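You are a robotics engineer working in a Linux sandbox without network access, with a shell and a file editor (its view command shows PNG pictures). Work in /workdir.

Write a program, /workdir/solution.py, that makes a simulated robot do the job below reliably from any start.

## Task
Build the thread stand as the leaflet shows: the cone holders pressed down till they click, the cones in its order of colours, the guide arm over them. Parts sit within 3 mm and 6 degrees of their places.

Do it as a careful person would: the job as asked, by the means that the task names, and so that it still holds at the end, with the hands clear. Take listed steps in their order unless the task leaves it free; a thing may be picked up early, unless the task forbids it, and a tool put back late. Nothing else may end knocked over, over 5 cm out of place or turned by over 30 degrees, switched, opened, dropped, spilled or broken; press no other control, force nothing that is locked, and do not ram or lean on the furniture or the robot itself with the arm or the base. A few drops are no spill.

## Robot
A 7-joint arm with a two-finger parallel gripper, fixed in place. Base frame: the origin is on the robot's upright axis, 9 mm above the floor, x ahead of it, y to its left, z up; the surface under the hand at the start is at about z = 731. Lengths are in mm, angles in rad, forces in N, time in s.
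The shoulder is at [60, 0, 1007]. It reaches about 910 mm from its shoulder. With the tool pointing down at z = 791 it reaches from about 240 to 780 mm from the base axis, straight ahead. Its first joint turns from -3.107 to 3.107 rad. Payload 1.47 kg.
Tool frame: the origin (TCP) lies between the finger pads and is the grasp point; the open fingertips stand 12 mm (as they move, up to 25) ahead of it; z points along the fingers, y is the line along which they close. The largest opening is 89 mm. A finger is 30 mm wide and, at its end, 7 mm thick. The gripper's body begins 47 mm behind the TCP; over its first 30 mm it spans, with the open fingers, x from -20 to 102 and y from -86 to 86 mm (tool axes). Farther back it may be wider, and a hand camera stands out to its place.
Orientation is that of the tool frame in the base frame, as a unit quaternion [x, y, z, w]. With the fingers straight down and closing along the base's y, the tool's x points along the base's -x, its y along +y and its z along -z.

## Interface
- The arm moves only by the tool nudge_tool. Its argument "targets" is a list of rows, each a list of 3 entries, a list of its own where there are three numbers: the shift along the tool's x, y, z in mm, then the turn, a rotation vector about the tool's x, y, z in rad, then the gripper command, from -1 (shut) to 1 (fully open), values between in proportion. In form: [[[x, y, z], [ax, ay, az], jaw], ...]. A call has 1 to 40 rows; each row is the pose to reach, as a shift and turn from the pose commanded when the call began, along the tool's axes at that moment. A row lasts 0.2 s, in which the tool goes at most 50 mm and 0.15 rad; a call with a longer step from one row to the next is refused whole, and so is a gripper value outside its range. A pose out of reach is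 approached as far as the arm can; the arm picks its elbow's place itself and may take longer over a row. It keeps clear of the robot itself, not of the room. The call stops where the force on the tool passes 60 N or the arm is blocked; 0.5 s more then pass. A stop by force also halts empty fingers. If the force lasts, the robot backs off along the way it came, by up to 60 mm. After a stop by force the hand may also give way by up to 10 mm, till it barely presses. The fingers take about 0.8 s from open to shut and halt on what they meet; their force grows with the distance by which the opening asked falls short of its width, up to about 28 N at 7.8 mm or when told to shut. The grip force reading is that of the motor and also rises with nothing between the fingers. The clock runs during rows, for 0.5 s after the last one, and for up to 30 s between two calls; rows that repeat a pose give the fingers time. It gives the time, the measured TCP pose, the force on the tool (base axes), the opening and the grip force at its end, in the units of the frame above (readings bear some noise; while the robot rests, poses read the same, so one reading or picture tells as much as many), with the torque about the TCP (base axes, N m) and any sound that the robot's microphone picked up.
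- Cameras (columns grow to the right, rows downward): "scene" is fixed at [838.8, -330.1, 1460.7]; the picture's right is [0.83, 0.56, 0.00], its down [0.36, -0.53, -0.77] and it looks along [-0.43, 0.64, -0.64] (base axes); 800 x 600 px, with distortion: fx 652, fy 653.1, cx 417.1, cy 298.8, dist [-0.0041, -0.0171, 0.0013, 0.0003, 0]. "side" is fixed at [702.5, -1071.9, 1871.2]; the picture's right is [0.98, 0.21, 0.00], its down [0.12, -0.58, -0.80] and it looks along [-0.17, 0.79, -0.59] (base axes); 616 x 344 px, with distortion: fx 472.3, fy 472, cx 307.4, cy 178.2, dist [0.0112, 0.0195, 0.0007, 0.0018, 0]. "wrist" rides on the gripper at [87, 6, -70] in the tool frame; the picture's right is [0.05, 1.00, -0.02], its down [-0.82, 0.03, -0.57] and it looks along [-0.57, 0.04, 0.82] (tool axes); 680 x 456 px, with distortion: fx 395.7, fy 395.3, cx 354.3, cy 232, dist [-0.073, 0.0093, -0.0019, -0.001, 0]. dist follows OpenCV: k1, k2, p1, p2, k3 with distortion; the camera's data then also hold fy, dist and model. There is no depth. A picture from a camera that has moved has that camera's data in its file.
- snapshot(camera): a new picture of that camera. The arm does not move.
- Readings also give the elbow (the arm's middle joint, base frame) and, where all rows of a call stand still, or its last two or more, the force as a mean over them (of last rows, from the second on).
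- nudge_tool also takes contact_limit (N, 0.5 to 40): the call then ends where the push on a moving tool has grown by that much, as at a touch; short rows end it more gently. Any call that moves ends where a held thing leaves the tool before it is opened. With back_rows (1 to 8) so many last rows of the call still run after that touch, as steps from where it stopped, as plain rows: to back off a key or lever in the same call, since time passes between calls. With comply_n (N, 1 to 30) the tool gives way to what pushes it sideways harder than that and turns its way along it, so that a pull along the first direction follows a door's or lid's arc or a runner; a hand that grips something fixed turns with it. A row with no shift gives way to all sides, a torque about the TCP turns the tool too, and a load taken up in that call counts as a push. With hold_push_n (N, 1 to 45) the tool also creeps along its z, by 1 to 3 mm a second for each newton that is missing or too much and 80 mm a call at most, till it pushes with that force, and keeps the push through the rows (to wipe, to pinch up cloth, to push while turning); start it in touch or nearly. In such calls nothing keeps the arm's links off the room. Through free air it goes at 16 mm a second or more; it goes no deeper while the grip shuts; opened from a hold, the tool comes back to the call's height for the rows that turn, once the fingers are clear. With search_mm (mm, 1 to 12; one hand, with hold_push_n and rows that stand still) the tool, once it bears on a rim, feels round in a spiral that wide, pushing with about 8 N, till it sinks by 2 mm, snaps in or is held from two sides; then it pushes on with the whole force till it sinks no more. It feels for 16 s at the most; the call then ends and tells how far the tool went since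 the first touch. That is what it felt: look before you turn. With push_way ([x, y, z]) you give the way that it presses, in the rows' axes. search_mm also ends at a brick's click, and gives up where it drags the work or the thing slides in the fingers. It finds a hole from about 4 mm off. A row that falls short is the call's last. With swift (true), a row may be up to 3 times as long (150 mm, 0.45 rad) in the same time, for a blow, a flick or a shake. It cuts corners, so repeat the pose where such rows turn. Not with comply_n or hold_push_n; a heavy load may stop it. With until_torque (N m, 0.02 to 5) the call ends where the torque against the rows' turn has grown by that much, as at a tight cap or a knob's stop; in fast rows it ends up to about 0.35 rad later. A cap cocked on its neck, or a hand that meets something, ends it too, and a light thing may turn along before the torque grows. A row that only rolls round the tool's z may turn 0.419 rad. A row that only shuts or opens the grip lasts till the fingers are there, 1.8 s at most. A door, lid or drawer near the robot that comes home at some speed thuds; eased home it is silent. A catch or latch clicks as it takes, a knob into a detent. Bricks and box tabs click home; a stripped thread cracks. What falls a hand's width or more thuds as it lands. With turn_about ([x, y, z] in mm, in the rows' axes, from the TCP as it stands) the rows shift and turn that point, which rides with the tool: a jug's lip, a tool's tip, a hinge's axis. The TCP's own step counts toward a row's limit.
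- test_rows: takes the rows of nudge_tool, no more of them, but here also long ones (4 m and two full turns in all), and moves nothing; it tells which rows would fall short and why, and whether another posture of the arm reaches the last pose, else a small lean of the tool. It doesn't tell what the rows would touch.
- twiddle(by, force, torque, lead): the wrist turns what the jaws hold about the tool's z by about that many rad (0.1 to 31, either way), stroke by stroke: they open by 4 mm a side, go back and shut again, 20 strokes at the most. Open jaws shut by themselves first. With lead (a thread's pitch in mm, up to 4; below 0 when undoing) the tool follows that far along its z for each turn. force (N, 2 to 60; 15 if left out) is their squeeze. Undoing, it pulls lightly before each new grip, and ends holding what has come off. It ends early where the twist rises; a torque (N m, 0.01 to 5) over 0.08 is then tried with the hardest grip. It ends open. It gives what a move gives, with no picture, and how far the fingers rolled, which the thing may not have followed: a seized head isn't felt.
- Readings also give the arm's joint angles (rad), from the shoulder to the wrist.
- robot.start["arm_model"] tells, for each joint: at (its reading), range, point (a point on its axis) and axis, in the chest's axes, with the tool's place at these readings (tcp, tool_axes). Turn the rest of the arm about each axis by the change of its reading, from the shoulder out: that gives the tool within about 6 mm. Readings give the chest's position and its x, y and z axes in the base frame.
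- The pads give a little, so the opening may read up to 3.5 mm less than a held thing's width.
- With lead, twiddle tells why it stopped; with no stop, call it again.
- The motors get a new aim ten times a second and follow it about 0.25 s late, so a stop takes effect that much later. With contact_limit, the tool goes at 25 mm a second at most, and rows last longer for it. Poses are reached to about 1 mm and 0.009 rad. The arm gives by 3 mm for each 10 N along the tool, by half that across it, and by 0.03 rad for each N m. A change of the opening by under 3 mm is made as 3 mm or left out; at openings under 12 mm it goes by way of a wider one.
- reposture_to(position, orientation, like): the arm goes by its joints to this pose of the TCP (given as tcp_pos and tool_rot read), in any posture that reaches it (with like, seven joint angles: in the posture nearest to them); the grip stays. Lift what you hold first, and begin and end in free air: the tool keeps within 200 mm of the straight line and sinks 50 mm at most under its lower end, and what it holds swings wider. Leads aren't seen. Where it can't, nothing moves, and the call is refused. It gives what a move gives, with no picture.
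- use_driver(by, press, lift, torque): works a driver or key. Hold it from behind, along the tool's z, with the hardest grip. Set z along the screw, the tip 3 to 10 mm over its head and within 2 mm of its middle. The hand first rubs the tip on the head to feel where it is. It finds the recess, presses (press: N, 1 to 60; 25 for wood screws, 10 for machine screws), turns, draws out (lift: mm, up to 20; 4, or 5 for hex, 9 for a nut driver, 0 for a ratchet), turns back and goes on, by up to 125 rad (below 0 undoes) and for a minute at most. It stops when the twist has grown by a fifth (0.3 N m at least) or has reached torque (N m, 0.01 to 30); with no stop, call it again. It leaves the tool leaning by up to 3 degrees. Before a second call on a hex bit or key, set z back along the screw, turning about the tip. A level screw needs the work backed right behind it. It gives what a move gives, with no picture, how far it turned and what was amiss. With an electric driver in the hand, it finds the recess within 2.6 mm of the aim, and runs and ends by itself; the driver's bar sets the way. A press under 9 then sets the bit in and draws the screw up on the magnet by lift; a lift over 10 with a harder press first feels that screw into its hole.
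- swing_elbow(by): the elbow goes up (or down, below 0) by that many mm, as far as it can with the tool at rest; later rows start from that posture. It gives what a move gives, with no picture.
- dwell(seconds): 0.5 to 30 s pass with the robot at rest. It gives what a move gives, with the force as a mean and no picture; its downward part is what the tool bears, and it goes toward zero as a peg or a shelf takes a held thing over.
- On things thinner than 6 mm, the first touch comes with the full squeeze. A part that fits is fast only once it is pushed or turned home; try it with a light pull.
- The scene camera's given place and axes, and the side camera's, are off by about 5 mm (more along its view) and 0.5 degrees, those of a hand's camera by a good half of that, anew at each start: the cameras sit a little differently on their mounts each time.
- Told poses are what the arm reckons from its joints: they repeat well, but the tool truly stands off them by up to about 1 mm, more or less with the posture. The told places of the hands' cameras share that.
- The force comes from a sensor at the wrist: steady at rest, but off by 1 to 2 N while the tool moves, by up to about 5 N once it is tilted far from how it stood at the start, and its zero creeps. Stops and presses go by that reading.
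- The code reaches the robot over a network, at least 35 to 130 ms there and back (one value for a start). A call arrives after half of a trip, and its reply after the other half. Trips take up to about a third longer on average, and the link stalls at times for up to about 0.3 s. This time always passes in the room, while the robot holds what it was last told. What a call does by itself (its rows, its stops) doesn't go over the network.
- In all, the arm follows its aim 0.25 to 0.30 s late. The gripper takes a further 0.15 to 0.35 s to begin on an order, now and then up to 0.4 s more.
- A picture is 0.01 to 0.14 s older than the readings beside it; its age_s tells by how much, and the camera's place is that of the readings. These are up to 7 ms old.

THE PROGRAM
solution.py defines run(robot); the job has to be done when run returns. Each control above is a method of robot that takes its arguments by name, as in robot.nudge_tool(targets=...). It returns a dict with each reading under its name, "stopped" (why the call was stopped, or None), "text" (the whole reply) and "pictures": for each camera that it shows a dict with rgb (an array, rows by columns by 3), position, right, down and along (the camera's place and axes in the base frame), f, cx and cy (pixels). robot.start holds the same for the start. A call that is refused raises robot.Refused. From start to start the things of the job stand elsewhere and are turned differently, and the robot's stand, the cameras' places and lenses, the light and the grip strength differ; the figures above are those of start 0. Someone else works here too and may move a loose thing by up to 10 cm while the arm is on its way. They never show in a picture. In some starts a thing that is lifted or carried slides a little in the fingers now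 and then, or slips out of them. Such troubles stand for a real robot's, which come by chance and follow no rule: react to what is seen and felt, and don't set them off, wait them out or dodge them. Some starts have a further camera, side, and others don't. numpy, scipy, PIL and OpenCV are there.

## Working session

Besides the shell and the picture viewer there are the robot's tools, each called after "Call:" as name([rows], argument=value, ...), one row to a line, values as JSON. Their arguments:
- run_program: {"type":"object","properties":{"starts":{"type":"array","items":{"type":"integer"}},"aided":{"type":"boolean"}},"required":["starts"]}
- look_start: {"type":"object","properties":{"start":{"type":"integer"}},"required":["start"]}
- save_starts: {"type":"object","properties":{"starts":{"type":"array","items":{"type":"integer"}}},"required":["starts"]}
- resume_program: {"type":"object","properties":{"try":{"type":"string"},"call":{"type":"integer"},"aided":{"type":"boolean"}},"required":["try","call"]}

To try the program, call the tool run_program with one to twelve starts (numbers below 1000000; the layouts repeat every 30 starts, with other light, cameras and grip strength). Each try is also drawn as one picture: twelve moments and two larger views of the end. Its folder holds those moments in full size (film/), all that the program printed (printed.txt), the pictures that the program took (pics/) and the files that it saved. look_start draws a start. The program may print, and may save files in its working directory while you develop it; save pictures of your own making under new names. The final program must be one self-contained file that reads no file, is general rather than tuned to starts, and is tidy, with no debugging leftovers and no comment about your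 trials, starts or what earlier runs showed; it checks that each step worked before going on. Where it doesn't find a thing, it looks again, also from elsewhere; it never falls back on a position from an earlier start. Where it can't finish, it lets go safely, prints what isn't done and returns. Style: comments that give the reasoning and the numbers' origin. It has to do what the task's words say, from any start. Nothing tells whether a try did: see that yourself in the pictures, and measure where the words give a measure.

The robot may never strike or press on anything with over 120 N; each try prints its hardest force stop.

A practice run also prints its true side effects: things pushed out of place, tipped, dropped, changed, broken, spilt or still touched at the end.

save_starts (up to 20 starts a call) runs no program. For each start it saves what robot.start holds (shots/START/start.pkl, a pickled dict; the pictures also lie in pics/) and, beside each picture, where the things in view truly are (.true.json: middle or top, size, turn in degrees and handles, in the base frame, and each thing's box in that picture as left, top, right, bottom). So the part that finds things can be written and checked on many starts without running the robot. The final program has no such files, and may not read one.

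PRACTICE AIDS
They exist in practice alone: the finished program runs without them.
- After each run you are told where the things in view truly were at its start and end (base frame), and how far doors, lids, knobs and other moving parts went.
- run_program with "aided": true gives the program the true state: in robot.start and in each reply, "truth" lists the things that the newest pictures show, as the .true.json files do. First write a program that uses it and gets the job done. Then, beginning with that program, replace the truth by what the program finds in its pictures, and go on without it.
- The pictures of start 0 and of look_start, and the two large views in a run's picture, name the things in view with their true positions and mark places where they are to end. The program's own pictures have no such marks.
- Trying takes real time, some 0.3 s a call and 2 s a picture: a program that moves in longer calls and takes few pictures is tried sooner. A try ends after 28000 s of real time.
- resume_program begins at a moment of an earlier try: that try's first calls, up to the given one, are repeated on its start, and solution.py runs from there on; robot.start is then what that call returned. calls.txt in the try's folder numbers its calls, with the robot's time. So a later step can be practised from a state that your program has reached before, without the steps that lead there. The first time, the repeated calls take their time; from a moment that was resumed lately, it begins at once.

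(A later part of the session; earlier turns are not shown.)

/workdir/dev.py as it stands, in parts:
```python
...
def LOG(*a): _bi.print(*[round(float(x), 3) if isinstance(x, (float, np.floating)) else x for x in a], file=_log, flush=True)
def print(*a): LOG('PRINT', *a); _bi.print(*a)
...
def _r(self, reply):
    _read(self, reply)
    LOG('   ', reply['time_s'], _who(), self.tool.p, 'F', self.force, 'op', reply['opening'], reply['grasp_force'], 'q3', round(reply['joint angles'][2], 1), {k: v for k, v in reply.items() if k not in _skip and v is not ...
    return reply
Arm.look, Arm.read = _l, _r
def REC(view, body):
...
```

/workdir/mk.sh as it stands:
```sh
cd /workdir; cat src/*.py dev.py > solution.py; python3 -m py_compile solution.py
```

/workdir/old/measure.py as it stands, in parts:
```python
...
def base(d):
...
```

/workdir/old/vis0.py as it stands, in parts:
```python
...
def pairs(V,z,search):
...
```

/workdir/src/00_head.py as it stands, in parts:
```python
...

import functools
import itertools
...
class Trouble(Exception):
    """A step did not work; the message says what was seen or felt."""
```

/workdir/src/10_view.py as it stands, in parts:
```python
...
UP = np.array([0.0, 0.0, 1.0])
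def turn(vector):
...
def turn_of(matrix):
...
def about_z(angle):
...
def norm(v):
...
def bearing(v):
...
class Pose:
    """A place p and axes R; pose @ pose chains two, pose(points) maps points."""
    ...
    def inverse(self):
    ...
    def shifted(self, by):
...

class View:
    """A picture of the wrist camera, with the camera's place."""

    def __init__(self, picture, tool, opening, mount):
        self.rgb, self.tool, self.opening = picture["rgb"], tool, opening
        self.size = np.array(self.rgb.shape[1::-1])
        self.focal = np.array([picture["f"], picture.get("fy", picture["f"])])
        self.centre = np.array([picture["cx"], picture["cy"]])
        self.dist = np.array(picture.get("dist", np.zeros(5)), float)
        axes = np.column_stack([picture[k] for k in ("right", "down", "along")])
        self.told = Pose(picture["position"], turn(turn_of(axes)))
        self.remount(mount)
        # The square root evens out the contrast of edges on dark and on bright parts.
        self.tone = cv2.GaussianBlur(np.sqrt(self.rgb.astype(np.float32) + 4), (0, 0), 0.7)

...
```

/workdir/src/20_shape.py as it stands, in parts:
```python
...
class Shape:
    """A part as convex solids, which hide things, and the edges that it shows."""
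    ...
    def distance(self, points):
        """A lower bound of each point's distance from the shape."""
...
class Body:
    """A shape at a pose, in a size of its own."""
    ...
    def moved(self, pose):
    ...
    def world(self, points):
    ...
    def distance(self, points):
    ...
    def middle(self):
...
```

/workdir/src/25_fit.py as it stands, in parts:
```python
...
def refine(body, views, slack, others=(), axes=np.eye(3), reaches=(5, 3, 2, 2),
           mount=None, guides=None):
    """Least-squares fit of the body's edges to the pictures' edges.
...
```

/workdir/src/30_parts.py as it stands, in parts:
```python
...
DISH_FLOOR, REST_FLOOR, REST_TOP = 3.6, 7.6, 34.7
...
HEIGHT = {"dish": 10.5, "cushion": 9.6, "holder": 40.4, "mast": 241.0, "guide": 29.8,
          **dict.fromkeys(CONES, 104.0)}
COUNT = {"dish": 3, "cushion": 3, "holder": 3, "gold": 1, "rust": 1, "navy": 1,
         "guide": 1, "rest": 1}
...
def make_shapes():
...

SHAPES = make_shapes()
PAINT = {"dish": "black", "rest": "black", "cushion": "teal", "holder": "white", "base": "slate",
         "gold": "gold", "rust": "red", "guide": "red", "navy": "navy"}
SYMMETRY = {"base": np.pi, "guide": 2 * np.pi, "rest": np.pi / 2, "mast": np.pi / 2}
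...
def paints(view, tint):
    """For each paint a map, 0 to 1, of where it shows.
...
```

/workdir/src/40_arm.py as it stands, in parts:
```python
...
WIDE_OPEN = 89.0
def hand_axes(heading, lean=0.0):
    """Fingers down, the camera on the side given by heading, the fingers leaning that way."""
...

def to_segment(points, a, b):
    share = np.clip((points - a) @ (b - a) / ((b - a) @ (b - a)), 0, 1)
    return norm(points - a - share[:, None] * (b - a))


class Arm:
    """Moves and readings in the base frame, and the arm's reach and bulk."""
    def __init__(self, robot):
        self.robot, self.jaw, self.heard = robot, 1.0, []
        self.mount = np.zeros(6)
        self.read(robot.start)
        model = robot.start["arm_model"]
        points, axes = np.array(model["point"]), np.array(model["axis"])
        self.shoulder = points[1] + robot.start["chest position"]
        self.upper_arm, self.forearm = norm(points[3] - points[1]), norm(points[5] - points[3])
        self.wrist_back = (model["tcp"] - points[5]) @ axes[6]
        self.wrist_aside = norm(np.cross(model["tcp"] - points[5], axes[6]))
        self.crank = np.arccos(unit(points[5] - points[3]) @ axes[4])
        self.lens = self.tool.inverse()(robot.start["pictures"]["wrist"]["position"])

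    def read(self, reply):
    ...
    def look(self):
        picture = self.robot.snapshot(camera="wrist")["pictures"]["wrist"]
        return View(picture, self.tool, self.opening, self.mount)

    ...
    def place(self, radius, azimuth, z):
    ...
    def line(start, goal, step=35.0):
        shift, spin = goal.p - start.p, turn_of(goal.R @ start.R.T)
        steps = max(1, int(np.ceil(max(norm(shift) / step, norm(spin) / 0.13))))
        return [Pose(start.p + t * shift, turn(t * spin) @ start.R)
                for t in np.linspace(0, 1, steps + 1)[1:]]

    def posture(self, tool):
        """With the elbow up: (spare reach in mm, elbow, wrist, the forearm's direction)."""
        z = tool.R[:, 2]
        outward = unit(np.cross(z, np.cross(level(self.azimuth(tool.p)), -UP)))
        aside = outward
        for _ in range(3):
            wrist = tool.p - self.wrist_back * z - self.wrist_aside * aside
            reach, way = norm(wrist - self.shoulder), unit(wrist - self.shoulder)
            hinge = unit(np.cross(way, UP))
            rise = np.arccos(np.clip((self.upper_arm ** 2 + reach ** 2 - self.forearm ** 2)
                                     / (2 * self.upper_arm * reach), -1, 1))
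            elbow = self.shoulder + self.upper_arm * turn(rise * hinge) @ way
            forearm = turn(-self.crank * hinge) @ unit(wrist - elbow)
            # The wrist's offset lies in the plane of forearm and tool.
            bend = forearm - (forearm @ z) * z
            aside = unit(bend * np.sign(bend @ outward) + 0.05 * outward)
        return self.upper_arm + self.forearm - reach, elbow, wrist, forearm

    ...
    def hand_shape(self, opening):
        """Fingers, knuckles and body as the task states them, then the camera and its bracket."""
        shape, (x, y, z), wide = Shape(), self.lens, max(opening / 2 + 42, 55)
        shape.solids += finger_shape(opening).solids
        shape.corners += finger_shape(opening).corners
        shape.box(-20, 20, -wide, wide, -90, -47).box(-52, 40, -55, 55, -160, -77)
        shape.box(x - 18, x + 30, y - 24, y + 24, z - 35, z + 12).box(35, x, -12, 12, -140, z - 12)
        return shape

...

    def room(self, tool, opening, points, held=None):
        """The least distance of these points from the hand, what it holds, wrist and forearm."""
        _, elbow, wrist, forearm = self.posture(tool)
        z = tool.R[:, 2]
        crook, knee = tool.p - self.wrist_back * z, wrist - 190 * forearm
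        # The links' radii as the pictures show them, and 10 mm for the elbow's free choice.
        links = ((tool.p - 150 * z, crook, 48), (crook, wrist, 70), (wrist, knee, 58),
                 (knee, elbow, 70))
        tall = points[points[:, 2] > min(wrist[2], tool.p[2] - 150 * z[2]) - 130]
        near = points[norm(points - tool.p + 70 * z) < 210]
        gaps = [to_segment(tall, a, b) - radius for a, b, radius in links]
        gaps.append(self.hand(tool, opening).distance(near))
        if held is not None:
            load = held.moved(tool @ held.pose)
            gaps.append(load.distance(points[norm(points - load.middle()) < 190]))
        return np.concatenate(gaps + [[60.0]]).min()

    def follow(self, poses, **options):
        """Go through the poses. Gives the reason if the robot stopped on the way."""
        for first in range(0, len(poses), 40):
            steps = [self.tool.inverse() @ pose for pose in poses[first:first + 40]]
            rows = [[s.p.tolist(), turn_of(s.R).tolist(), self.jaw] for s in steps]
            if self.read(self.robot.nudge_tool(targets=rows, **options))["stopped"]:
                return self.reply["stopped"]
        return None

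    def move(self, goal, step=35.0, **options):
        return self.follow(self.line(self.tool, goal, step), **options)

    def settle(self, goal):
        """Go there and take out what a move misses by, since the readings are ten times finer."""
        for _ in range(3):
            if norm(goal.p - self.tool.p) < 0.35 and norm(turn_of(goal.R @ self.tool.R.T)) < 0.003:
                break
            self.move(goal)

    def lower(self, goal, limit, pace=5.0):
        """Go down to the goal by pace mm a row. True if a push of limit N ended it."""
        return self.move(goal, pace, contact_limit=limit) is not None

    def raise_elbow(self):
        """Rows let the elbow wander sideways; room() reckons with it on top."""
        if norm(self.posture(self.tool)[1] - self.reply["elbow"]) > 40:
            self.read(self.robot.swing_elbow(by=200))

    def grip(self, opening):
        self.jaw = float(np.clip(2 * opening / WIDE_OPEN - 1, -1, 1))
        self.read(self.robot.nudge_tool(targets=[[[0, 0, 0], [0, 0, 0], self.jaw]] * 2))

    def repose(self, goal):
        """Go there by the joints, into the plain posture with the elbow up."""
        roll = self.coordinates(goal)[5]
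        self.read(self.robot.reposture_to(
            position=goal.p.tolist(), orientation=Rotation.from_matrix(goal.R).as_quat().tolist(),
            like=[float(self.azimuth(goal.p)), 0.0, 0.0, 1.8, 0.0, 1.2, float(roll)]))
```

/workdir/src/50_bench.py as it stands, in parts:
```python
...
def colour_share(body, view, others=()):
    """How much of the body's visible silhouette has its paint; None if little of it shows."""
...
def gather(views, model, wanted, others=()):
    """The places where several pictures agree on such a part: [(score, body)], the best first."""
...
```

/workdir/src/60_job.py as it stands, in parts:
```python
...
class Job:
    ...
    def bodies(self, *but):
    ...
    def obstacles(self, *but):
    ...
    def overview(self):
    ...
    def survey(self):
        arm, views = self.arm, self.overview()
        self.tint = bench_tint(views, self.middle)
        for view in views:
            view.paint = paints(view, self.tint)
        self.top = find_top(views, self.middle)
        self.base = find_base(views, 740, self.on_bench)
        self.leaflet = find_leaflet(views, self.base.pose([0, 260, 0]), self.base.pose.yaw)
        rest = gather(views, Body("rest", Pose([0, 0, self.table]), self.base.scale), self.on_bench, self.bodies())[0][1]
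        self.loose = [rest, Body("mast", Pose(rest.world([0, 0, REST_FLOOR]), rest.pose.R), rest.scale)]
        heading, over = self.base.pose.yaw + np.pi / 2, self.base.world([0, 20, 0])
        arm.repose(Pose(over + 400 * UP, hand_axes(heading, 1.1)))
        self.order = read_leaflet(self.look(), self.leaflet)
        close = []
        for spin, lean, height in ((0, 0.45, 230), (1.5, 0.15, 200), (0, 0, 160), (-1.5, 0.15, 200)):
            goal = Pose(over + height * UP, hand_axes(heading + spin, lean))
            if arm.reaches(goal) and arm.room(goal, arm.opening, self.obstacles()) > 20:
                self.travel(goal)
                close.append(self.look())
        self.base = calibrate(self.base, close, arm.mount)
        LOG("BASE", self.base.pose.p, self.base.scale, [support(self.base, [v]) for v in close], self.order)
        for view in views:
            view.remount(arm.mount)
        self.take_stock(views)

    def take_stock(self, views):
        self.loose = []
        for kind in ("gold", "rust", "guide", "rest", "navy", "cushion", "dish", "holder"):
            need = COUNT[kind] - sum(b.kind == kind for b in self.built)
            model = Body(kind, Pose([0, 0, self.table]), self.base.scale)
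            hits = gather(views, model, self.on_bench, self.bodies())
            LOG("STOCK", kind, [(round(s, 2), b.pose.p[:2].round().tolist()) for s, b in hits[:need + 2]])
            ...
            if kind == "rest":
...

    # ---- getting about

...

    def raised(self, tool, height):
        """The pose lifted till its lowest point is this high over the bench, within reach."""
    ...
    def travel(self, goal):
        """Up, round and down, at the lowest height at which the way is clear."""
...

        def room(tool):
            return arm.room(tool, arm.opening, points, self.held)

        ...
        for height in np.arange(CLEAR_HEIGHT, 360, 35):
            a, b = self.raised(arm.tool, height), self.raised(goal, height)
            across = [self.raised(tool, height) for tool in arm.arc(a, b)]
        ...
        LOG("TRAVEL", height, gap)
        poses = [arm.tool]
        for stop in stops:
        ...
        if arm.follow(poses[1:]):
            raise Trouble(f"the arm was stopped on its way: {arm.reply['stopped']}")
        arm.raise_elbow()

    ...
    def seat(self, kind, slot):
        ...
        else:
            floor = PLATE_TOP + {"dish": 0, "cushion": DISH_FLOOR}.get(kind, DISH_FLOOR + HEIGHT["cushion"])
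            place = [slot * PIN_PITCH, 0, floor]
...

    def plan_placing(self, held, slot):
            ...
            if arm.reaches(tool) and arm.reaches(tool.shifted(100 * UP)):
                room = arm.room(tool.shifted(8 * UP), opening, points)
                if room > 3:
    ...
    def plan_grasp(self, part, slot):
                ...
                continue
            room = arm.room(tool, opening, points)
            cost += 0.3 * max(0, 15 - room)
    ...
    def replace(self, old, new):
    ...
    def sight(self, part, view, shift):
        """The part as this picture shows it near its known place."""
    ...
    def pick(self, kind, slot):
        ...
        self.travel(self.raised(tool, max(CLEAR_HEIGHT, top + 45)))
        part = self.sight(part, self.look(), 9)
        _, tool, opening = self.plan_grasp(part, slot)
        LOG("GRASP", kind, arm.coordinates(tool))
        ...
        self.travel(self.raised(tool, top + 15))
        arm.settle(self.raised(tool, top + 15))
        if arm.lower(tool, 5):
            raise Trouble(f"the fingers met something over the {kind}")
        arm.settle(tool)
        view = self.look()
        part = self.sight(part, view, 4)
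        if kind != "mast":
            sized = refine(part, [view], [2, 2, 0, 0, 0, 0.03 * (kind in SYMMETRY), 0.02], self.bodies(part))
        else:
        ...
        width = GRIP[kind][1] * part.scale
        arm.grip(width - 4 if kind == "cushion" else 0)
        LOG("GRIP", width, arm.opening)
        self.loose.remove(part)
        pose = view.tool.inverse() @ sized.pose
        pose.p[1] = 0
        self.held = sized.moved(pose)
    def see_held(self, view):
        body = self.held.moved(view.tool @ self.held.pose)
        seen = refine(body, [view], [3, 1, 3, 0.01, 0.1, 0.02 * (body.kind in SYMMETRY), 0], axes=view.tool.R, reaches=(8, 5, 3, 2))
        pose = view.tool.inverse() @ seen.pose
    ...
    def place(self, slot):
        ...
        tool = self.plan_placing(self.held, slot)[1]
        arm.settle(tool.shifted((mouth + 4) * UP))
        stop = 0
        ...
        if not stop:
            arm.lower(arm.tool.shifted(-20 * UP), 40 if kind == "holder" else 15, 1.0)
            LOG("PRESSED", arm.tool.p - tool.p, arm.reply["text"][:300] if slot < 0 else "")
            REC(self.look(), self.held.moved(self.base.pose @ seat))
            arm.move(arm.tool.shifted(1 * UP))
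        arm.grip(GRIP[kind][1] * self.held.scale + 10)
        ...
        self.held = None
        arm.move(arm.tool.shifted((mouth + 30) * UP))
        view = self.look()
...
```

View /workdir/v/b.png

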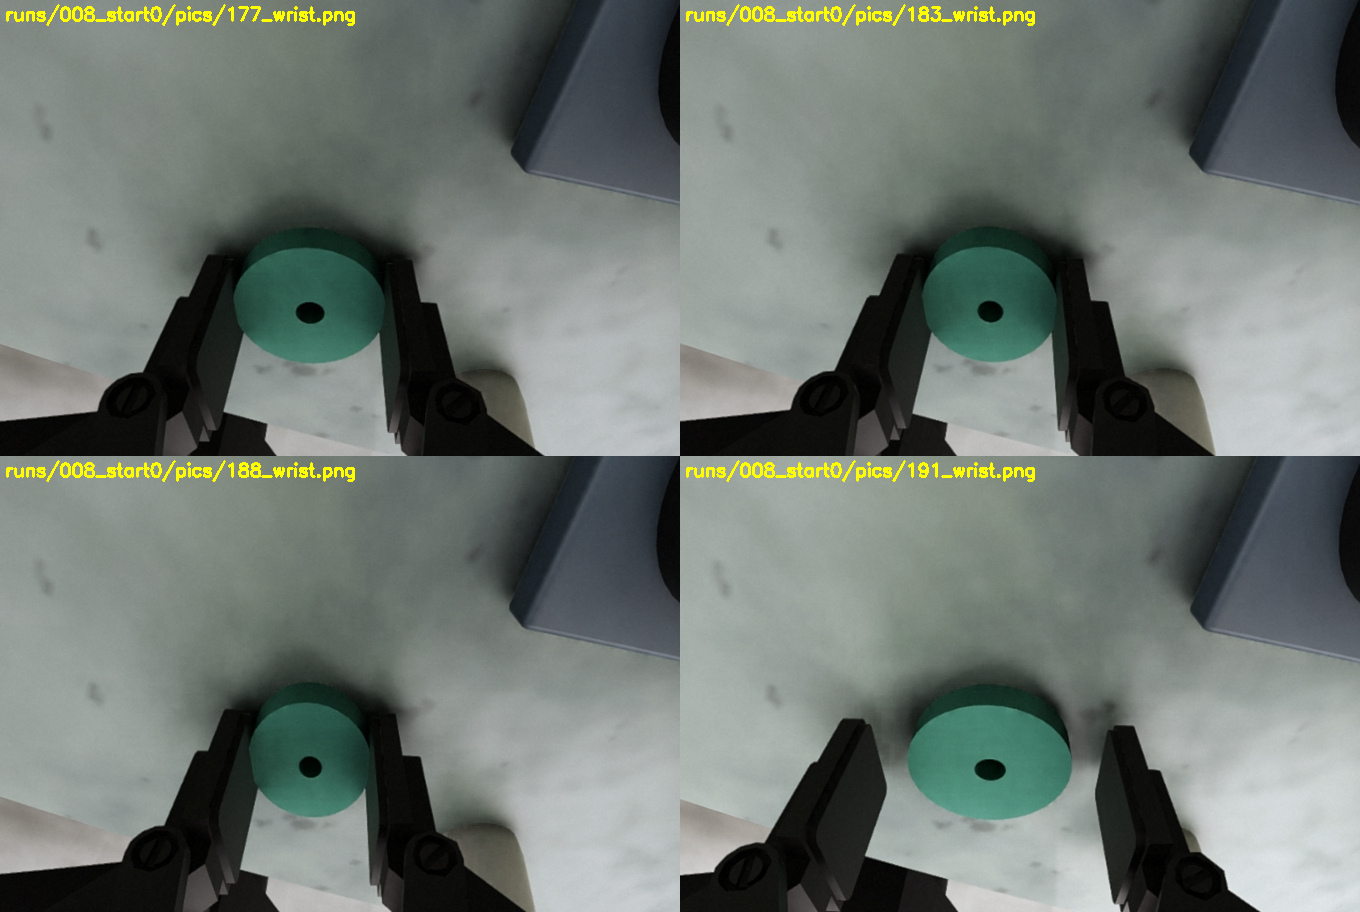

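```bash
cd /workdir && cat > ed.py <<'E'
def sub(f,*pairs):
    f='/workdir/'+f if '/' in f or f=='dev.py' else __import__('glob').glob(f'/workdir/src/{f}*')[0]
    s=open(f).read()
    for a,b in zip(pairs[::2],pairs[1::2]):
        if isinstance(a,tuple):
            i=s.index(a[0]);j=s.index(a[1],i+1) if a[1] else len(s);s=s[:i]+b+s[j:]
        else:
            assert s.count(a)==1,(s.count(a),a)
            s=s.replace(a,b)
    open(f,'w').write(s)
E
python3 - <<'E'
from ed import sub
sub('40',
'''        self.read(robot.start)
''','''        self.read(robot.start)
        self.aim = self.tool     # the commanded pose, from which rows count
''',
'''        self.lens = self.tool.inverse()(robot.start["pictures"]["wrist"]["position"])
''','''        self.lens = self.tool.inverse() @ told_pose(robot.start["pictures"]["wrist"])
''',
'return View(picture, self.tool, self.opening, self.mount)','return View(picture, told_pose(picture) @ self.lens.inverse(), self.opening, self.mount)',
'Shape(), self.lens, max','Shape(), self.lens.p, max',
('    def follow(self','    def raise_elbow'),'''    def follow(self, poses, **options):
        """Go through the poses. Gives the reason if the robot stopped on the way."""
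        for first in range(0, len(poses), 40):
            batch = poses[first:first + 40]
            steps = [self.aim.inverse() @ pose for pose in batch]
            rows = [[s.p.tolist(), turn_of(s.R).tolist(), self.jaw] for s in steps]
            stopped = self.read(self.robot.nudge_tool(targets=rows, **options))["stopped"]
            # A stop resets the commanded pose. The arm gives by up to 0.3 mm for each newton.
            astray = norm(batch[-1].p - self.tool.p) > 4 + 0.4 * norm(self.force)
            self.aim = self.tool if stopped or astray else batch[-1]
            if stopped:
                return stopped
        return None

    def glide(self, stops):
        """Through free air, with a soft start and end: a sudden halt overshoots by 6 mm."""
        poses = [self.aim]
        for stop in stops:
            if norm(stop.p - poses[-1].p) + 100 * norm(turn_of(stop.R @ poses[-1].R.T)) > 0.1:
                poses += self.line(poses[-1], stop, 45)
        if len(poses) < 2:
            return None
        start = [between(poses[0], poses[1], 0.35)]
        end = [between(poses[-2], poses[-1], t) for t in (0.6, 0.88, 1, 1)]
        return self.follow(start + poses[1:-1] + end)

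    def move(self, goal):
        return self.glide([goal])

    def lower(self, goal, limit, pace=5.0):
        """Go down to the goal by pace mm a row. True if a push of limit N ended it."""
        return self.follow(self.line(self.aim, goal, pace), contact_limit=limit) is not None

''',
('''        return [Pose(start.p + t * shift''','''    def posture'''),'''        return [between(start, goal, t) for t in np.linspace(0, 1, steps + 1)[1:]]

''',
'def to_segment','''def between(a, b, share):
    return Pose(a.p + share * (b.p - a.p), turn(share * turn_of(b.R @ a.R.T)) @ a.R)


def to_segment''',
'''1.2, float(roll)]))
''','''1.2, float(roll)]))
        self.aim = self.tool
''',
'self.jaw]] * 2))','self.jaw]] * 3))')
sub('10',
'''        axes = np.column_stack([picture[k] for k in ("right", "down", "along")])
        self.told = Pose(picture["position"], turn(turn_of(axes)))
''','''        self.told = told_pose(picture)
''','class View:','''def told_pose(picture):
    axes = np.column_stack([picture[k] for k in ("right", "down", "along")])
    return Pose(picture["position"], turn(turn_of(axes)))


class View:''')
sub('30','SHAPES = make_shapes()','''def squashed(shape, share):
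    """The shape as it looks when the fingers have squeezed it to this share of its width."""
    narrow = copy.copy(shape)
    narrow.edges = shape.edges * [1, share, 1, 1, share, 1]
    narrow.solids = [planes / [1, share, 1, 1] for planes in shape.solids]
    return narrow


SHAPES = make_shapes()''')
sub('00','import functools','import copy\nimport functools')
sub('60',
('''        poses = [arm.tool]''','''            raise Trouble(f"the arm was'''),'''        if arm.glide(stops):
''',
'self.raised(arm.tool, height), self','self.raised(arm.aim, height), self',
'''        arm.settle(self.raised(tool, top + 15))
''','',
'''        arm.settle(tool)
''','',
'width - 4 if','width - 8 if',
'''        pose = view.tool.inverse() @ sized.pose
''','''        if kind not in SYMMETRY:
            sized.pose.R = about_z(bearing(view.tool.R[:, 1]) + np.pi / 2)
        pose = view.tool.inverse() @ sized.pose
''',
'''        seen = refine(body, [view], [3, 1, 3''','''        if body.kind == "cushion":
            body.shape = squashed(SHAPES["cushion"], self.arm.opening / (GRIP["cushion"][1] * body.scale))
        seen = refine(body, [view], [3, 1, 3''',
'arm.settle(tool.shifted((mouth + 4) * UP))','arm.move(tool.shifted((mouth + 5) * UP))',
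'arm.lower(arm.tool.shifted(-20','arm.lower(arm.aim.shifted(-20',
'arm.move(arm.tool.shifted(1 * UP))','arm.move(arm.aim.shifted(1 * UP))',
'arm.move(arm.tool.shifted((mouth + 30) * UP))','arm.move(arm.aim.shifted((mouth + 30) * UP))',
'{"dish": 0, "cushion": DISH_FLOOR}.get(kind, DISH_FLOOR + HEIGHT["cushion"])','{"dish": 2, "cushion": 6.3}.get(kind, 6.3 + HEIGHT["cushion"])',
)
sub('dev.py',"self.tool.p, 'F'","self.tool.p, 'F'","""{k: v for k, v in reply.items() if k not in _skip and v is not None} or '')""","""{k: v for k, v in reply.items() if k not in _skip and v is not None and k != 'mean force' and k[:8] != 'stopped '} or '')""",
"Arm.look, Arm.read = _l, _r","""_follow = Arm.follow
def _f(self, poses, **k):
    r = _follow(self, poses, **k)
    if not r and norm(self.tool.p - poses[-1].p) > 1.2: LOG('      miss', self.tool.p - poses[-1].p)
    return r
Arm.look, Arm.read, Arm.follow = _l, _r, _f""")
E
sh mk.sh
```

```text
(no output)
```

Call:
run_program(starts=[0])

```text
start 0: the program crashed; ended at 80 s after 42 calls; force stops 0; side effects: the hand isn't clear of ts dish2; picture: runs/009_start0/film.png
truly, at the start (base frame, mm): spool dish middle [473.0, 527.0, 736.0], turned -144.0 degrees; spool cushion middle [199.0, 503.0, 736.0], turned 98.0 degrees; gold topstitch cone middle [612.0, 0.0, 782.0], turned -6.0 degrees; spool dish middle [56.0, 492.0, 736.0], turned 73.0 degrees; spool cushion middle [255.0, 342.0, 736.0], turned 5.0 degrees; rust topstitch cone middle [643.0, 99.0, 782.0], turned 33.0 degrees; spool dish middle [157.0, 696.0, 736.0], turned 38.0 degrees; spool cushion middle [108.0, 604.0, 736.0], turned -18.0 degrees; navy topstitch cone middle [506.0, 121.0, 782.0], turned -57.0 degrees; square mast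 middle [636.0, 260.0, 857.0], turned 145.0 degrees; thread guide arm middle [343.0, 610.0, 746.0], turned -9.0 degrees; cone holder middle [748.0, 114.0, 751.0], turned 134.0 degrees; cone holder middle [304.0, 267.0, 751.0], turned 125.0 degrees; cone holder middle [586.0, 167.0, 751.0], turned -73.0 degrees; thread stand base middle [457.0, 381.0, 775.0], turned -24.0 degrees
truly, at the end (base frame, mm): spool dish middle [473.0, 527.0, 736.0], turned -144.0 degrees; spool cushion middle [199.0, 503.0, 736.0], turned 98.0 degrees; gold topstitch cone middle [612.0, 0.0, 782.0], turned -6.0 degrees; spool dish middle [370.0, 397.0, 749.0], turned 50.0 degrees; spool cushion middle [255.0, 342.0, 736.0], turned 5.0 degrees; rust topstitch cone middle [643.0, 99.0, 782.0], turned 33.0 degrees; spool dish middle [207.0, 686.0, 736.0], turned 38.0 degrees; spool cushion middle [108.0, 604.0, 736.0], turned -18.0 degrees; navy topstitch cone middle [506.0, 121.0, 782.0], turned -57.0 degrees; square mast middle [636.0, 260.0, 857.0], turned 145.0 degrees; thread guide arm middle [343.0, 610.0, 746.0], turned -9.0 degrees; cone holder middle [748.0, 114.0, 751.0], turned 134.0 degrees; cone holder middle [304.0, 267.0, 751.0], turned 125.0 degrees; cone holder middle [586.0, 167.0, 751.0], turned -73.0 degrees; thread stand base middle [457.0, 381.0, 775.0], turned -24.0 degrees
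Traceback (most recent call last):
  File "solution.py", line 1266, in run
    try: _run(robot)
         ~~~~^^^^^^^
  File "solution.py", line 1234, in run
    job.pick(kind, slot)
    ~~~~~~~~^^^^^^^^^^^^
  File "solution.py", line 1161, in pick
    part = self.sight(part, view, 4)
  File "solution.py", line 1143, in sight
    raise Trouble(f"the {part.kind} is not where it was seen")
<run_path>.Trouble: the dish is not where it was seen
```

```bash
cd /workdir && d=$(ls -d runs/* | tail -1); grep -c miss $d/log.txt; grep "=====\|HELD\|PLACED\|^BASE\|GRIP\|OVER\|PRESS\|stopped" $d/log.txt | cut -c1-260 | tail -n +20
```

```text
1
```

```bash
cd /workdir && tail -12 runs/009_start0/log.txt | cut -c1-150; wc -l src/*; python3 - <<'E'
from ed import sub
sub('40',
('    def room(self','    def follow('),'''    def links(self, tool):
        """Wrist and forearm as rods: (one end, the other, radius)."""
        _, elbow, wrist, forearm = self.posture(tool)
        z = tool.R[:, 2]
        crook, knee = tool.p - self.wrist_back * z, wrist - 190 * forearm
        # The radii as the pictures show them, and 10 mm for the elbow's free choice.
        return ((tool.p - 150 * z, crook, 48), (crook, wrist, 70), (wrist, knee, 58),
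                (knee, elbow, 70))

    def room(self, tool, opening, points, floor, held=None):
        """The least distance of the hand, what it holds, wrist and forearm from these points, and
        of all but the fingers from the height floor. More than 60 mm counts as 60."""
        hand = self.hand(tool, opening)
        heights = [hand.world(corners)[:, 2].min() for corners in hand.shape.corners]
        gaps = [[60.0, min(heights[4:]) - floor]]
        gaps.append(hand.distance(points[norm(points - tool([0, 0, -70])) < 210]))
        for a, b, radius in self.links(tool):
            low = min(a[2], b[2]) - radius
            gaps += [[low - floor], to_segment(points[points[:, 2] > low - 60], a, b) - radius]
        if held is not None:
            load = held.moved(tool @ held.pose)
            gaps.append(load.distance(points[norm(points - load.middle()) < 190]))
        return np.concatenate(gaps).min()

''')
sub('60',
'arm.room(goal, arm.opening, self.obstacles())','arm.room(goal, arm.opening, self.obstacles(), self.table)',
'points, self.held)','points, self.table, self.held)',
'arm.room(tool.shifted(8 * UP), opening, points)','arm.room(tool.shifted(8 * UP), opening, points, self.table)',
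'room = arm.room(tool, opening, points)','room = arm.room(tool, opening, points, self.table)',
('''    def take_stock(self, views):''','''    # ---- getting about'''),'''    def lacking(self, kind):
        known = self.loose + self.built + [self.held] * bool(self.held)
        return COUNT[kind] - sum(b.kind == kind for b in known)

    def take_stock(self, views):
        """Forget the parts that these pictures show to be gone, and look for all that lack."""
        for part in [b for b in self.loose if b.kind in PAINT]:
            shares = [colour_share(part, view, self.bodies(part)) for view in views]
            LOG("   share", part.kind, [s and round(float(s), 2) for s in shares])
            if max((s for s in shares if s is not None), default=1) < 0.3:
                self.loose.remove(part)
        for kind in filter(self.lacking, ("gold", "rust", "guide", "rest", "navy", "cushion", "dish", "holder")):
            need = self.lacking(kind)
            model = Body(kind, Pose([0, 0, self.table]), self.base.scale)
            hits = gather(views, model, self.on_bench, self.bodies())
            LOG("STOCK", kind, [(round(s, 2), b.pose.p[:2].round().tolist()) for s, b in hits[:need + 2]])
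            self.loose += [b for s, b in hits[:need] if s > 0.45]
            if kind == "rest":
                rest = self.loose[-1]
                self.loose = [b for b in self.loose if b.kind != "mast"]
                self.loose.append(Body("mast", Pose(rest.world([0, 0, REST_FLOOR]), rest.pose.R), rest.scale))
        for v in views:
            for b in self.bodies(): REC(v, b)

    def seek(self, kind, near):
        arm = self.arm
        azimuth = arm.azimuth(near)
        self.travel(Pose(arm.place(np.clip(arm.radius(near) - 40, 300, 680), azimuth, self.table + 320), hand_axes(azimuth, 0.5)))
        self.take_stock([self.look()])
        if self.lacking(kind):
            views = self.overview()
            for view in views:
                view.paint = paints(view, self.tint)
            self.take_stock(views)

''',
'''        self.take_stock(views)

    def lacking''','''        self.loose = []
        self.take_stock(views)

    def lacking''',
'''            raise Trouble(f"the {part.kind} is not''','''            self.loose.remove(part)
            raise Trouble(f"the {part.kind} is not''',
'''        part = self.sight(part, self.look(), 9)
''','''        view = self.look()
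        part = self.sight(part, view, 9)
        self.take_stock([view])
''',
'''        job.pick(kind, slot)
        job.place(slot)
''','''        for attempt in range(4):
            try:
                job.pick(kind, slot)
                job.place(slot)
                break
            except Trouble as trouble:
                print(kind, slot, trouble)
                job.held = None
                job.arm.move(job.arm.aim.shifted(50 * UP))
                job.arm.grip(WIDE_OPEN)
                job.seek(kind, job.arm.tool.p)
''')
E
sh mk.sh
```

```text
===== dish 0
TRAVEL 135.0 45.977
    76.2 glide<travel<pick [156.5 697.8 885.3] F [-0.5  0.1 -0.1] op 88.7 0.1 q3 -0.1 
  VIEW 14 pick
SIGHT dish [157.34 696.21 731.33] [ 0.71 -1.29  0.  ] yaw 0.0 sup 0.881 col 0.984
GRASP dish [702.87   1.43 754.3    0.     0.    -0.  ]
TRAVEL 135.0 60.0
    78.7 glide<travel<pick [157.5 696.5 768.7] F [-0.2  0.  -0.1] op 74.8 0.0 q3 -0.0 
    79.9 lower<pick [157.6 696.5 754.4] F [-0.4  0.2 -0.2] op 74.8 0.1 q3 -0.0 
  VIEW 15 pick
SIGHT dish [154.1  693.17 731.33] [-3.24 -3.04  0.  ] yaw 0.0 sup 0.071 col 0.018
real 63.035 cpu 7.54
   15 src/00_head.py
  142 src/10_view.py
  181 src/20_shape.py
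   79 src/25_fit.py
  168 src/30_parts.py
  183 src/40_arm.py
  160 src/50_bench.py
  307 src/60_job.py
 1235 total
```

Call:
run_program(starts=[0])

```text
start 0: the program ran to its end; ended at 525 s after 283 calls; force stops 0; side effects: none; picture: runs/010_start0/film.png
truly, at the start (base frame, mm): spool dish middle [473.0, 527.0, 736.0], turned -144.0 degrees; spool cushion middle [199.0, 503.0, 736.0], turned 98.0 degrees; gold topstitch cone middle [612.0, 0.0, 782.0], turned -6.0 degrees; spool dish middle [56.0, 492.0, 736.0], turned 73.0 degrees; spool cushion middle [255.0, 342.0, 736.0], turned 5.0 degrees; rust topstitch cone middle [643.0, 99.0, 782.0], turned 33.0 degrees; spool dish middle [157.0, 696.0, 736.0], turned 38.0 degrees; spool cushion middle [108.0, 604.0, 736.0], turned -18.0 degrees; navy topstitch cone middle [506.0, 121.0, 782.0], turned -57.0 degrees; square mast middle [636.0, 260.0, 857.0], turned 145.0 degrees; thread guide arm middle [343.0, 610.0, 746.0], turned -9.0 degrees; cone holder middle [748.0, 114.0, 751.0], turned 134.0 degrees; cone holder middle [304.0, 267.0, 751.0], turned 125.0 degrees; cone holder middle [586.0, 167.0, 751.0], turned -73.0 degrees; thread stand base middle [457.0, 381.0, 775.0], turned -24.0 degrees
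truly, at the end (base frame, mm): spool dish middle [527.0, 328.0, 749.0], turned -65.0 degrees; spool cushion middle [448.0, 362.0, 753.0], turned 92.0 degrees; gold topstitch cone middle [370.0, 396.0, 808.0], turned 60.0 degrees; spool dish middle [371.0, 397.0, 749.0], turned 49.0 degrees; spool cushion middle [526.0, 328.0, 753.0], turned -5.0 degrees; rust topstitch cone middle [449.0, 362.0, 809.0], turned 85.0 degrees; spool dish middle [449.0, 362.0, 749.0], turned 52.0 degrees; spool cushion middle [371.0, 396.0, 752.0], turned -39.0 degrees; navy topstitch cone middle [528.0, 327.0, 809.0], turned -7.0 degrees; square mast middle [471.0, 414.0, 863.0], turned 156.0 degrees; thread guide arm middle [459.0, 386.0, 970.0], turned -24.0 degrees; cone holder middle [527.0, 328.0, 779.0], turned -161.0 degrees; cone holder middle [371.0, 397.0, 777.0], turned 143.0 degrees; cone holder middle [449.0, 362.0, 789.0], turned -13.0 degrees; thread stand base middle [457.0, 381.0, 775.0], turned -24.0 degrees; thread stand leaflet middle [667.0, 612.0, 863.0], turned -39.0 degrees
dish 0 the arm was stopped on its way: stopped in row 8: the held thing left the tool; the commanded pose is now the measured one
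dish 1 the dish is not where it was seen
solution.py:849: RuntimeWarning: Mean of empty slice.
  return view.paint[PAINT[body.kind]][shown].mean()
  ret = ret.dtype.type(ret / rcount)
holder -1 the arm was stopped on its way: stopped in row 5: the held thing left the tool; the commanded pose is now the measured one
```

```bash
cd /workdir && d=$(ls -d runs/* | tail -1); grep -c miss $d/log.txt; grep "=====\|HELD\|PLACED\|^BASE\|GRIP\|OVER\|PRESS\|stopped" $d/log.txt | cut -c1-260 | tail -n +20
```

```text
47
BASE [-0.24 -0.19  0.  ] 0.019 0.786
OVER SEAT [ 0.19  0.36 10.65]
PLACED dish [ 0.08  0.58 -1.02] 0.91
===== cushion -1
GRIP 49.18 42.8
HELD [ 1.1   0.05 23.37] [ 1.38  0.05 -0.59] [-0.03  0.87 -0.  ] 0.785
BASE [0.4  0.34 0.  ] -0.224 0.75
OVER SEAT [-0.13  0.02  6.33]
PLACED cushion [-0.01  0.11  2.47] 0.529
===== cushion 0
GRIP 49.18 43.5
HELD [ 0.24 -0.01 24.46] [-0.03 -0.01  0.6 ] [-0.11 -0.03  0.  ] 0.842
BASE [-0.39  0.12  0.  ] 0.207 0.849
    211.0 lower<place [449.2 361.9 842.4] F [-1.2  0.  -0.2] op 43.5 5.8 q3 -0.2 {'stopped': "stopped in row 8: the force on the tool changed by as much as was asked; the commanded pose now lies on the row's line, as far along as the tool got"}
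OVER SEAT [ 0.34  0.24 69.06]
PLACED cushion [ 0.06  0.25 -1.2 ] 0.523
===== cushion 1
GRIP 49.18 43.2
HELD [ 2.23  0.01 23.7 ] [ 1.07  0.01 -0.64] [-0.09  0.64  0.  ] 0.829
BASE [-0.05 -0.06  0.  ] 0.007 0.803
OVER SEAT [ 0.11 -0.55  6.79]
PLACED cushion [-0.1   0.24  1.59] 0.529
===== holder -1
GRIP 34.169 34.0
    253.8 glide<travel<place [725.9 108.8 905.4] F [-0.7 -0.3 -0.9] op 0.0 22.9 q3 -0.5 {'stopped': 'stopped in row 5: the held thing left the tool; the commanded pose is now the measured one'}
PRINT holder -1 the arm was stopped on its way: stopped in row 5: the held thing left the tool; the commanded pose is now the measured one
GRIP 34.169 33.7
HELD [-0.67 -0.04 44.  ] [-0.15 -0.04  0.33] [-0.01  0.15  0.  ] 0.813
BASE [ 0.62 -0.15  0.  ] -0.049 0.786
    281.4 lower<place [370.8 396.6 815.4] F [ 0.   1.9 -4.5] op 33.7 27.7 q3 -0.2 {'stopped': "stopped in row 10: the force on the tool changed by as much as was asked; the commanded pose now lies on the row's line, as far along as the tool got"}
OVER SEAT [-0.79 -0.33 13.04]
PRESSED [-0.69 -0.23 -1.06] time_s: 286.1
PLACED holder [-0.05  0.39  0.18] 0.78
===== holder 0
GRIP 34.169 32.8
HELD [-2.27 -0.07 46.11] [-0.09 -0.07  0.37] [-0.12  0.22  0.  ] 0.712
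BASE [-0.41  0.19  0.  ] 0.071 0.883
    315.8 lower<place [450.4 365.3 863.1] F [-1.9 -0.1  0. ] op 32.5 27.7 q3 0.1 {'stopped': "stopped in row 9: the force on the tool changed by as much as was asked; the commanded pose now lies on the row's line, as far along as the tool got"}
OVER SEAT [ 0.26  1.1  58.65]
PRESSED [ 0.06  0.5  39.85] 
PLACED holder [-0.38  0.52 24.75] 0.777
===== holder 1
GRIP 34.169 34.0
HELD [-2.98  0.02 45.4 ] [0.05 0.02 0.39] [-0.14  0.23 -0.  ] 0.727
BASE [-0.42 -0.41  0.  ] 0.122 0.76
    350.8 lower<place [525.4 323.1 816.4] F [ 0.7  1.6 -5.2] op 34.0 28.3 q3 0.1 {'stopped': "stopped in row 10: the force on the tool changed by as much as was asked; the commanded pose now lies on the row's line, as far along as the tool got"}
OVER SEAT [-0.36 -0.58 12.67]
PRESSED [-0.16 -0.28  0.57] 
PLACED holder [0.2  0.11 0.65] 0.739
===== gold -1
GRIP 44.143 44.0
HELD [-1.38 -0.5  86.71] [-0.07 -0.5   0.73] [-0.12  0.13 -0.  ] 0.866
BASE [0.81 0.65 0.  ] -0.186 0.776
    388.2 lower<place [371.7 397.5 844.2] F [-1.2  0.1  0.5] op 44.0 27.6 q3 0.2 {'stopped': "stopped in row 8: the force on the tool changed by as much as was asked; the commanded pose now lies on the row's line, as far along as the tool got"}
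OVER SEAT [-0.1  -0.83 -0.87]
    390.6 lower<place [371.2 397.8 842.9] F [-1.1 -0.7  3.9] op 44.4 27.2 q3 0.2 {'stopped': "stopped in row 9: the force on the tool changed by as much as was asked; the commanded pose now lies on the row's line, as far along as the tool got"}
PRESSED [-0.6  -0.53 -2.17] time_s: 390.6
PLACED gold [-0.11 -0.73 -0.27] 0.868
===== rust 0
GRIP 44.143 44.9
HELD [ 0.63 -0.6  83.71] [ 0.17 -0.6   0.89] [ 0.22 -0.07  0.  ] 0.842
BASE [-0.43 -0.32  0.  ] 0.106 0.904
    422.8 lower<place [448.5 361.2 842.5] F [-0.6  1.4 -1.5] op 44.0 26.8 q3 0.2 {'stopped': "stopped in row 6: the force on the tool changed by as much as was asked; the commanded pose now lies on the row's line, as far along as the tool got"}
OVER SEAT [-0.26 -0.25  0.42]
    425.9 lower<place [448.9 361.8 840.8] F [-2.1  0.1  2.1] op 44.0 26.8 q3 0.2 {'stopped': "stopped in row 13: the force on the tool changed by as much as was asked; the commanded pose now lies on the row's line, as far along as the tool got"}
PRESSED [ 0.14  0.35 -1.28] 
PLACED rust [ 0.12 -0.23 -1.16] 0.897
===== navy 1
GRIP 44.143 43.5
HELD [-0.18 -0.39 85.84] [-0.19 -0.39  0.72] [-0.04  0.18 -0.  ] 0.747
BASE [-0.06 -0.31  0.  ] 0.159 0.83
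    455.8 lower<place [527.4 327.5 842.9] F [-0.9 -0.3  0.8] op 43.5 28.0 q3 0.1 {'stopped': "stopped in row 8: the force on the tool changed by as much as was asked; the commanded pose now lies on the row's line, as far along as the tool got"}
OVER SEAT [-0.19 -0.12 -1.31]
    458.3 lower<place [527.3 326.8 842.4] F [-1.1 -0.6  0.6] op 43.5 27.3 q3 0.1 {'stopped': "stopped in row 9: the force on the tool changed by as much as was asked; the commanded pose now lies on the row's line, as far along as the tool got"}
PRESSED [-0.29 -0.82 -1.81] 
PLACED navy [ 0.36 -0.48 -0.71] 0.844
===== mast 0
GRIP 13.036 13.3
HELD [  2.4    0.33 230.76] [1.58 0.33 1.76] [ 0.05  1.13 -0.19] 0.833
BASE [ 0.13 -0.31  0.  ] -0.258 0.811
    485.5 lower<place [475.  420.4 972.8] F [-0.7 -0.2 -0.2] op 13.3 27.6 q3 0.2 {'stopped': "stopped in row 8: the force on the tool changed by as much as was asked; the commanded pose now lies on the row's line, as far along as the tool got"}
OVER SEAT [-0.4   0.12 -0.56]
    488.8 lower<place [475.7 421.8 972.7] F [-0.8 -0.1  0.2] op 13.3 28.4 q3 0.2 {'stopped': "stopped in row 14: the force on the tool changed by as much as was asked; the commanded pose now lies on the row's line, as far along as the tool got"}
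PRESSED [ 0.3   1.52 -0.66] 
PLACED mast [-0.32  0.11 -0.2 ] 0.731
===== guide 0
GRIP 22.714 22.8
HELD [ 1.47  0.09 31.69] [ 0.17  0.09 -0.35] [-0.06  0.32 -0.47] 0.751
BASE [-0.07 -0.12  0.  ] 0.019 0.787
    516.4 lower<place [472.2 413.6 989.5] F [-0.5 -0.1  0.2] op 22.8 27.7 q3 0.2 {'stopped': "stopped in row 8: the force on the tool changed by as much as was asked; the commanded pose now lies on the row's line, as far along as the tool got"}
OVER SEAT [-0.28 -0.28  0.83]
    519.8 lower<place [471.8 413.4 989.5] F [-0.5 -0.2  0.5] op 22.8 27.5 q3 0.2 {'stopped': "stopped in row 14: the force on the tool changed by as much as was asked; the commanded pose now lies on the row's line, as far along as the tool got"}
PRESSED [-0.68 -0.48  0.83] 
PLACED guide [-0.32 -0.38 -0.34] 0.542
```

```bash
cd /workdir && d=runs/010_start0; awk '/===== holder -1/,/===== gold/' $d/log.txt | grep "place\|miss\|SEAT\|PRESS" | sed 's/the force on the tool changed.*//' | cut -c1-170; grep -i "sound\|click\|thud" $d/log.txt | head; grep miss $d/log.txt | head -20 | tr -d '\n'
```

```text
      miss [1.28 0.37 0.06]
      miss [ 1.51  0.75 -0.11]
      miss [ 1.31  0.65 -0.07]
    253.8 glide<travel<place [725.9 108.8 905.4] F [-0.7 -0.3 -0.9] op 0.0 22.9 q3 -0.5 {'stopped': 'stopped in row 5: the held thing left the tool; the commanded pose is
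    274.4 glide<travel<place [370.4 396.6 889.7] F [-0.9  0.2  0. ] op 33.7 28.2 q3 -0.2 
  VIEW 45 place
    276.3 glide<place [371.4 396.8 869.8] F [-0.8  0.1 -0.1] op 33.7 27.2 q3 -0.2 
SEAT z 802.365 mouth 864.58
    278.7 lower<place [370.9 396.5 856.5] F [-0.7  0.1 -0.1] op 33.7 28.1 q3 -0.2 
    281.4 lower<place [370.8 396.6 815.4] F [ 0.   1.9 -4.5] op 33.7 27.7 q3 -0.2 {'stopped': "stopped in row 10: 
OVER SEAT [-0.79 -0.33 13.04]
    286.1 lower<place [370.9 396.7 801.3] F [-4.  -4.   7.5] op 33.7 27.7 q3 -0.2 {'heard': 'snap'}
      miss [0.1 0.1 5.9]
PRESSED [-0.69 -0.23 -1.06] time_s: 286.1
  VIEW 46 place
    287.8 glide<place [370.9 396.7 801.2] F [-3.4 -3.4  5.6] op 33.7 27.7 q3 -0.2 
      miss [0.1 0.1 4.8]
    290.1 grip<place [370.9 396.6 801.2] F [-0.8  0.1  0. ] op 44.4 0.0 q3 -0.2 
    292.2 glide<place [371.3 396.6 890.8] F [-0.8 -0.1 -0.1] op 44.4 0.0 q3 -0.2 
      miss [0.5  0.   2.18]
  VIEW 47 place
      miss [1.51 1.33 2.95]
      miss [0.84 0.9  2.49]
      miss [1.74 0.8  2.43]
    311.2 glide<travel<place [450.8 364.5 893.6] F [-0.8  0.  -0.1] op 32.8 27.6 q3 0.1 
      miss [0.51 0.67 2.3 ]
  VIEW 50 place
    313.2 glide<place [450.8 364.6 873.9] F [-0.7  0.1  0.2] op 32.8 27.7 q3 0.1 
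      miss [0.66 0.4  2.24]
SEAT z 804.448 mouth 866.663
    315.8 lower<place [450.4 365.3 863.1] F [-1.9 -0.1  0. ] op 32.5 27.7 q3 0.1 {'stopped': "stopped in row 9: 
OVER SEAT [ 0.26  1.1  58.65]
    320.5 lower<place [450.2 364.7 844.3] F [-3.3 -1.9  2.3] op 32.5 28.2 q3 0.1 
      miss [-0.2 -0.6  1.2]
PRESSED [ 0.06  0.5  39.85] 
  VIEW 51 place
    322.2 glide<place [450.2 364.7 844.2] F [-3.  -1.5  1.6] op 32.5 27.8 q3 0.1 
    324.1 grip<place [450.5 364.8 844.5] F [-0.9 -0.1  0.1] op 44.4 0.1 q3 0.1 
    326.1 glide<place [450.8 365.1 936.5] F [-0.7  0.1  0.1] op 44.4 0.0 q3 0.1 
  VIEW 52 place
      miss [-0.17 -2.06 -0.3 ]
      miss [-0.32 -1.78 -0.54]
    342.9 glide<travel<place [525.9 323.2 891. ] F [-1.   0.  -0.4] op 34.0 27.8 q3 0.1 
  VIEW 55 place
    344.9 glide<place [525.8 323.3 871.5] F [-1.   0.2 -0.2] op 34.0 27.7 q3 0.1 
SEAT z 803.731 mouth 865.946
    348.1 lower<place [525.8 323.  859.3] F [-0.7  0.2 -0.1] op 34.0 28.2 q3 0.1 
      miss [ 0.04 -0.68  1.35]
    350.8 lower<place [525.4 323.1 816.4] F [ 0.7  1.6 -5.2] op 34.0 28.3 q3 0.1 {'stopped': "stopped in row 10: 
OVER SEAT [-0.36 -0.58 12.67]
    355.5 lower<place [525.6 323.4 804.3] F [-5.9 -3.6  6.3] op 34.0 27.7 q3 0.1 {'heard': 'snap'}
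      miss [0.2 0.3 7.9]
PRESSED [-0.16 -0.28  0.57] 
  VIEW 56 place
    357.2 glide<place [525.6 323.4 804.2] F [-5.6 -3.1  5.3] op 34.0 28.2 q3 0.1 
    360.1 grip<place [525.4 323.4 802.8] F [-0.8  0.2  0.3] op 43.5 0.0 q3 0.1 
    362.2 glide<place [526.  324.2 891.9] F [-1.1  0.   0. ] op 43.5 0.0 q3 0.1 
      miss [ 0.4   0.8  -5.62]
  VIEW 57 place
    84.6 glide<travel<place [228.4 653.5 889.3] F [-0.3  0.1 -0.1] op 0.0 15.7 q3 -0.1 {'stopped': 'stopped in row 8: the held thing left the tool; the commanded pose is now the measured one', 'heard': 'thud'}
      miss [ 0.35 -0.69  1.06]      miss [ 0.05 -0.89  1.06]      miss [1.12 0.59 0.12]      miss [1.7  1.4  3.23]      miss [ 0.46 -1.1  -1.01]      miss [ 0.81 -0.65 -1.03]      miss [ 0.2  -1.86 -0.44]      miss [ 0.36 -2.   -0.1 ]      miss [ 0.36 -1.7  -0.23]      miss [1.28 0.37 0.06]      miss [ 1.51  0.75 -0.11]      miss [ 1.31  0.65 -0.07]      miss [0.1 0.1 5.9]      miss [0.1 0.1 4.8]      miss [0.5  0.   2.18]      miss [1.51 1.33 2.95]      miss [0.84 0.9  2.49]      miss [1.74 0.8  2.43]      miss [0.51 0.67 2.3 ]      miss [0.66 0.4  2.24]
```

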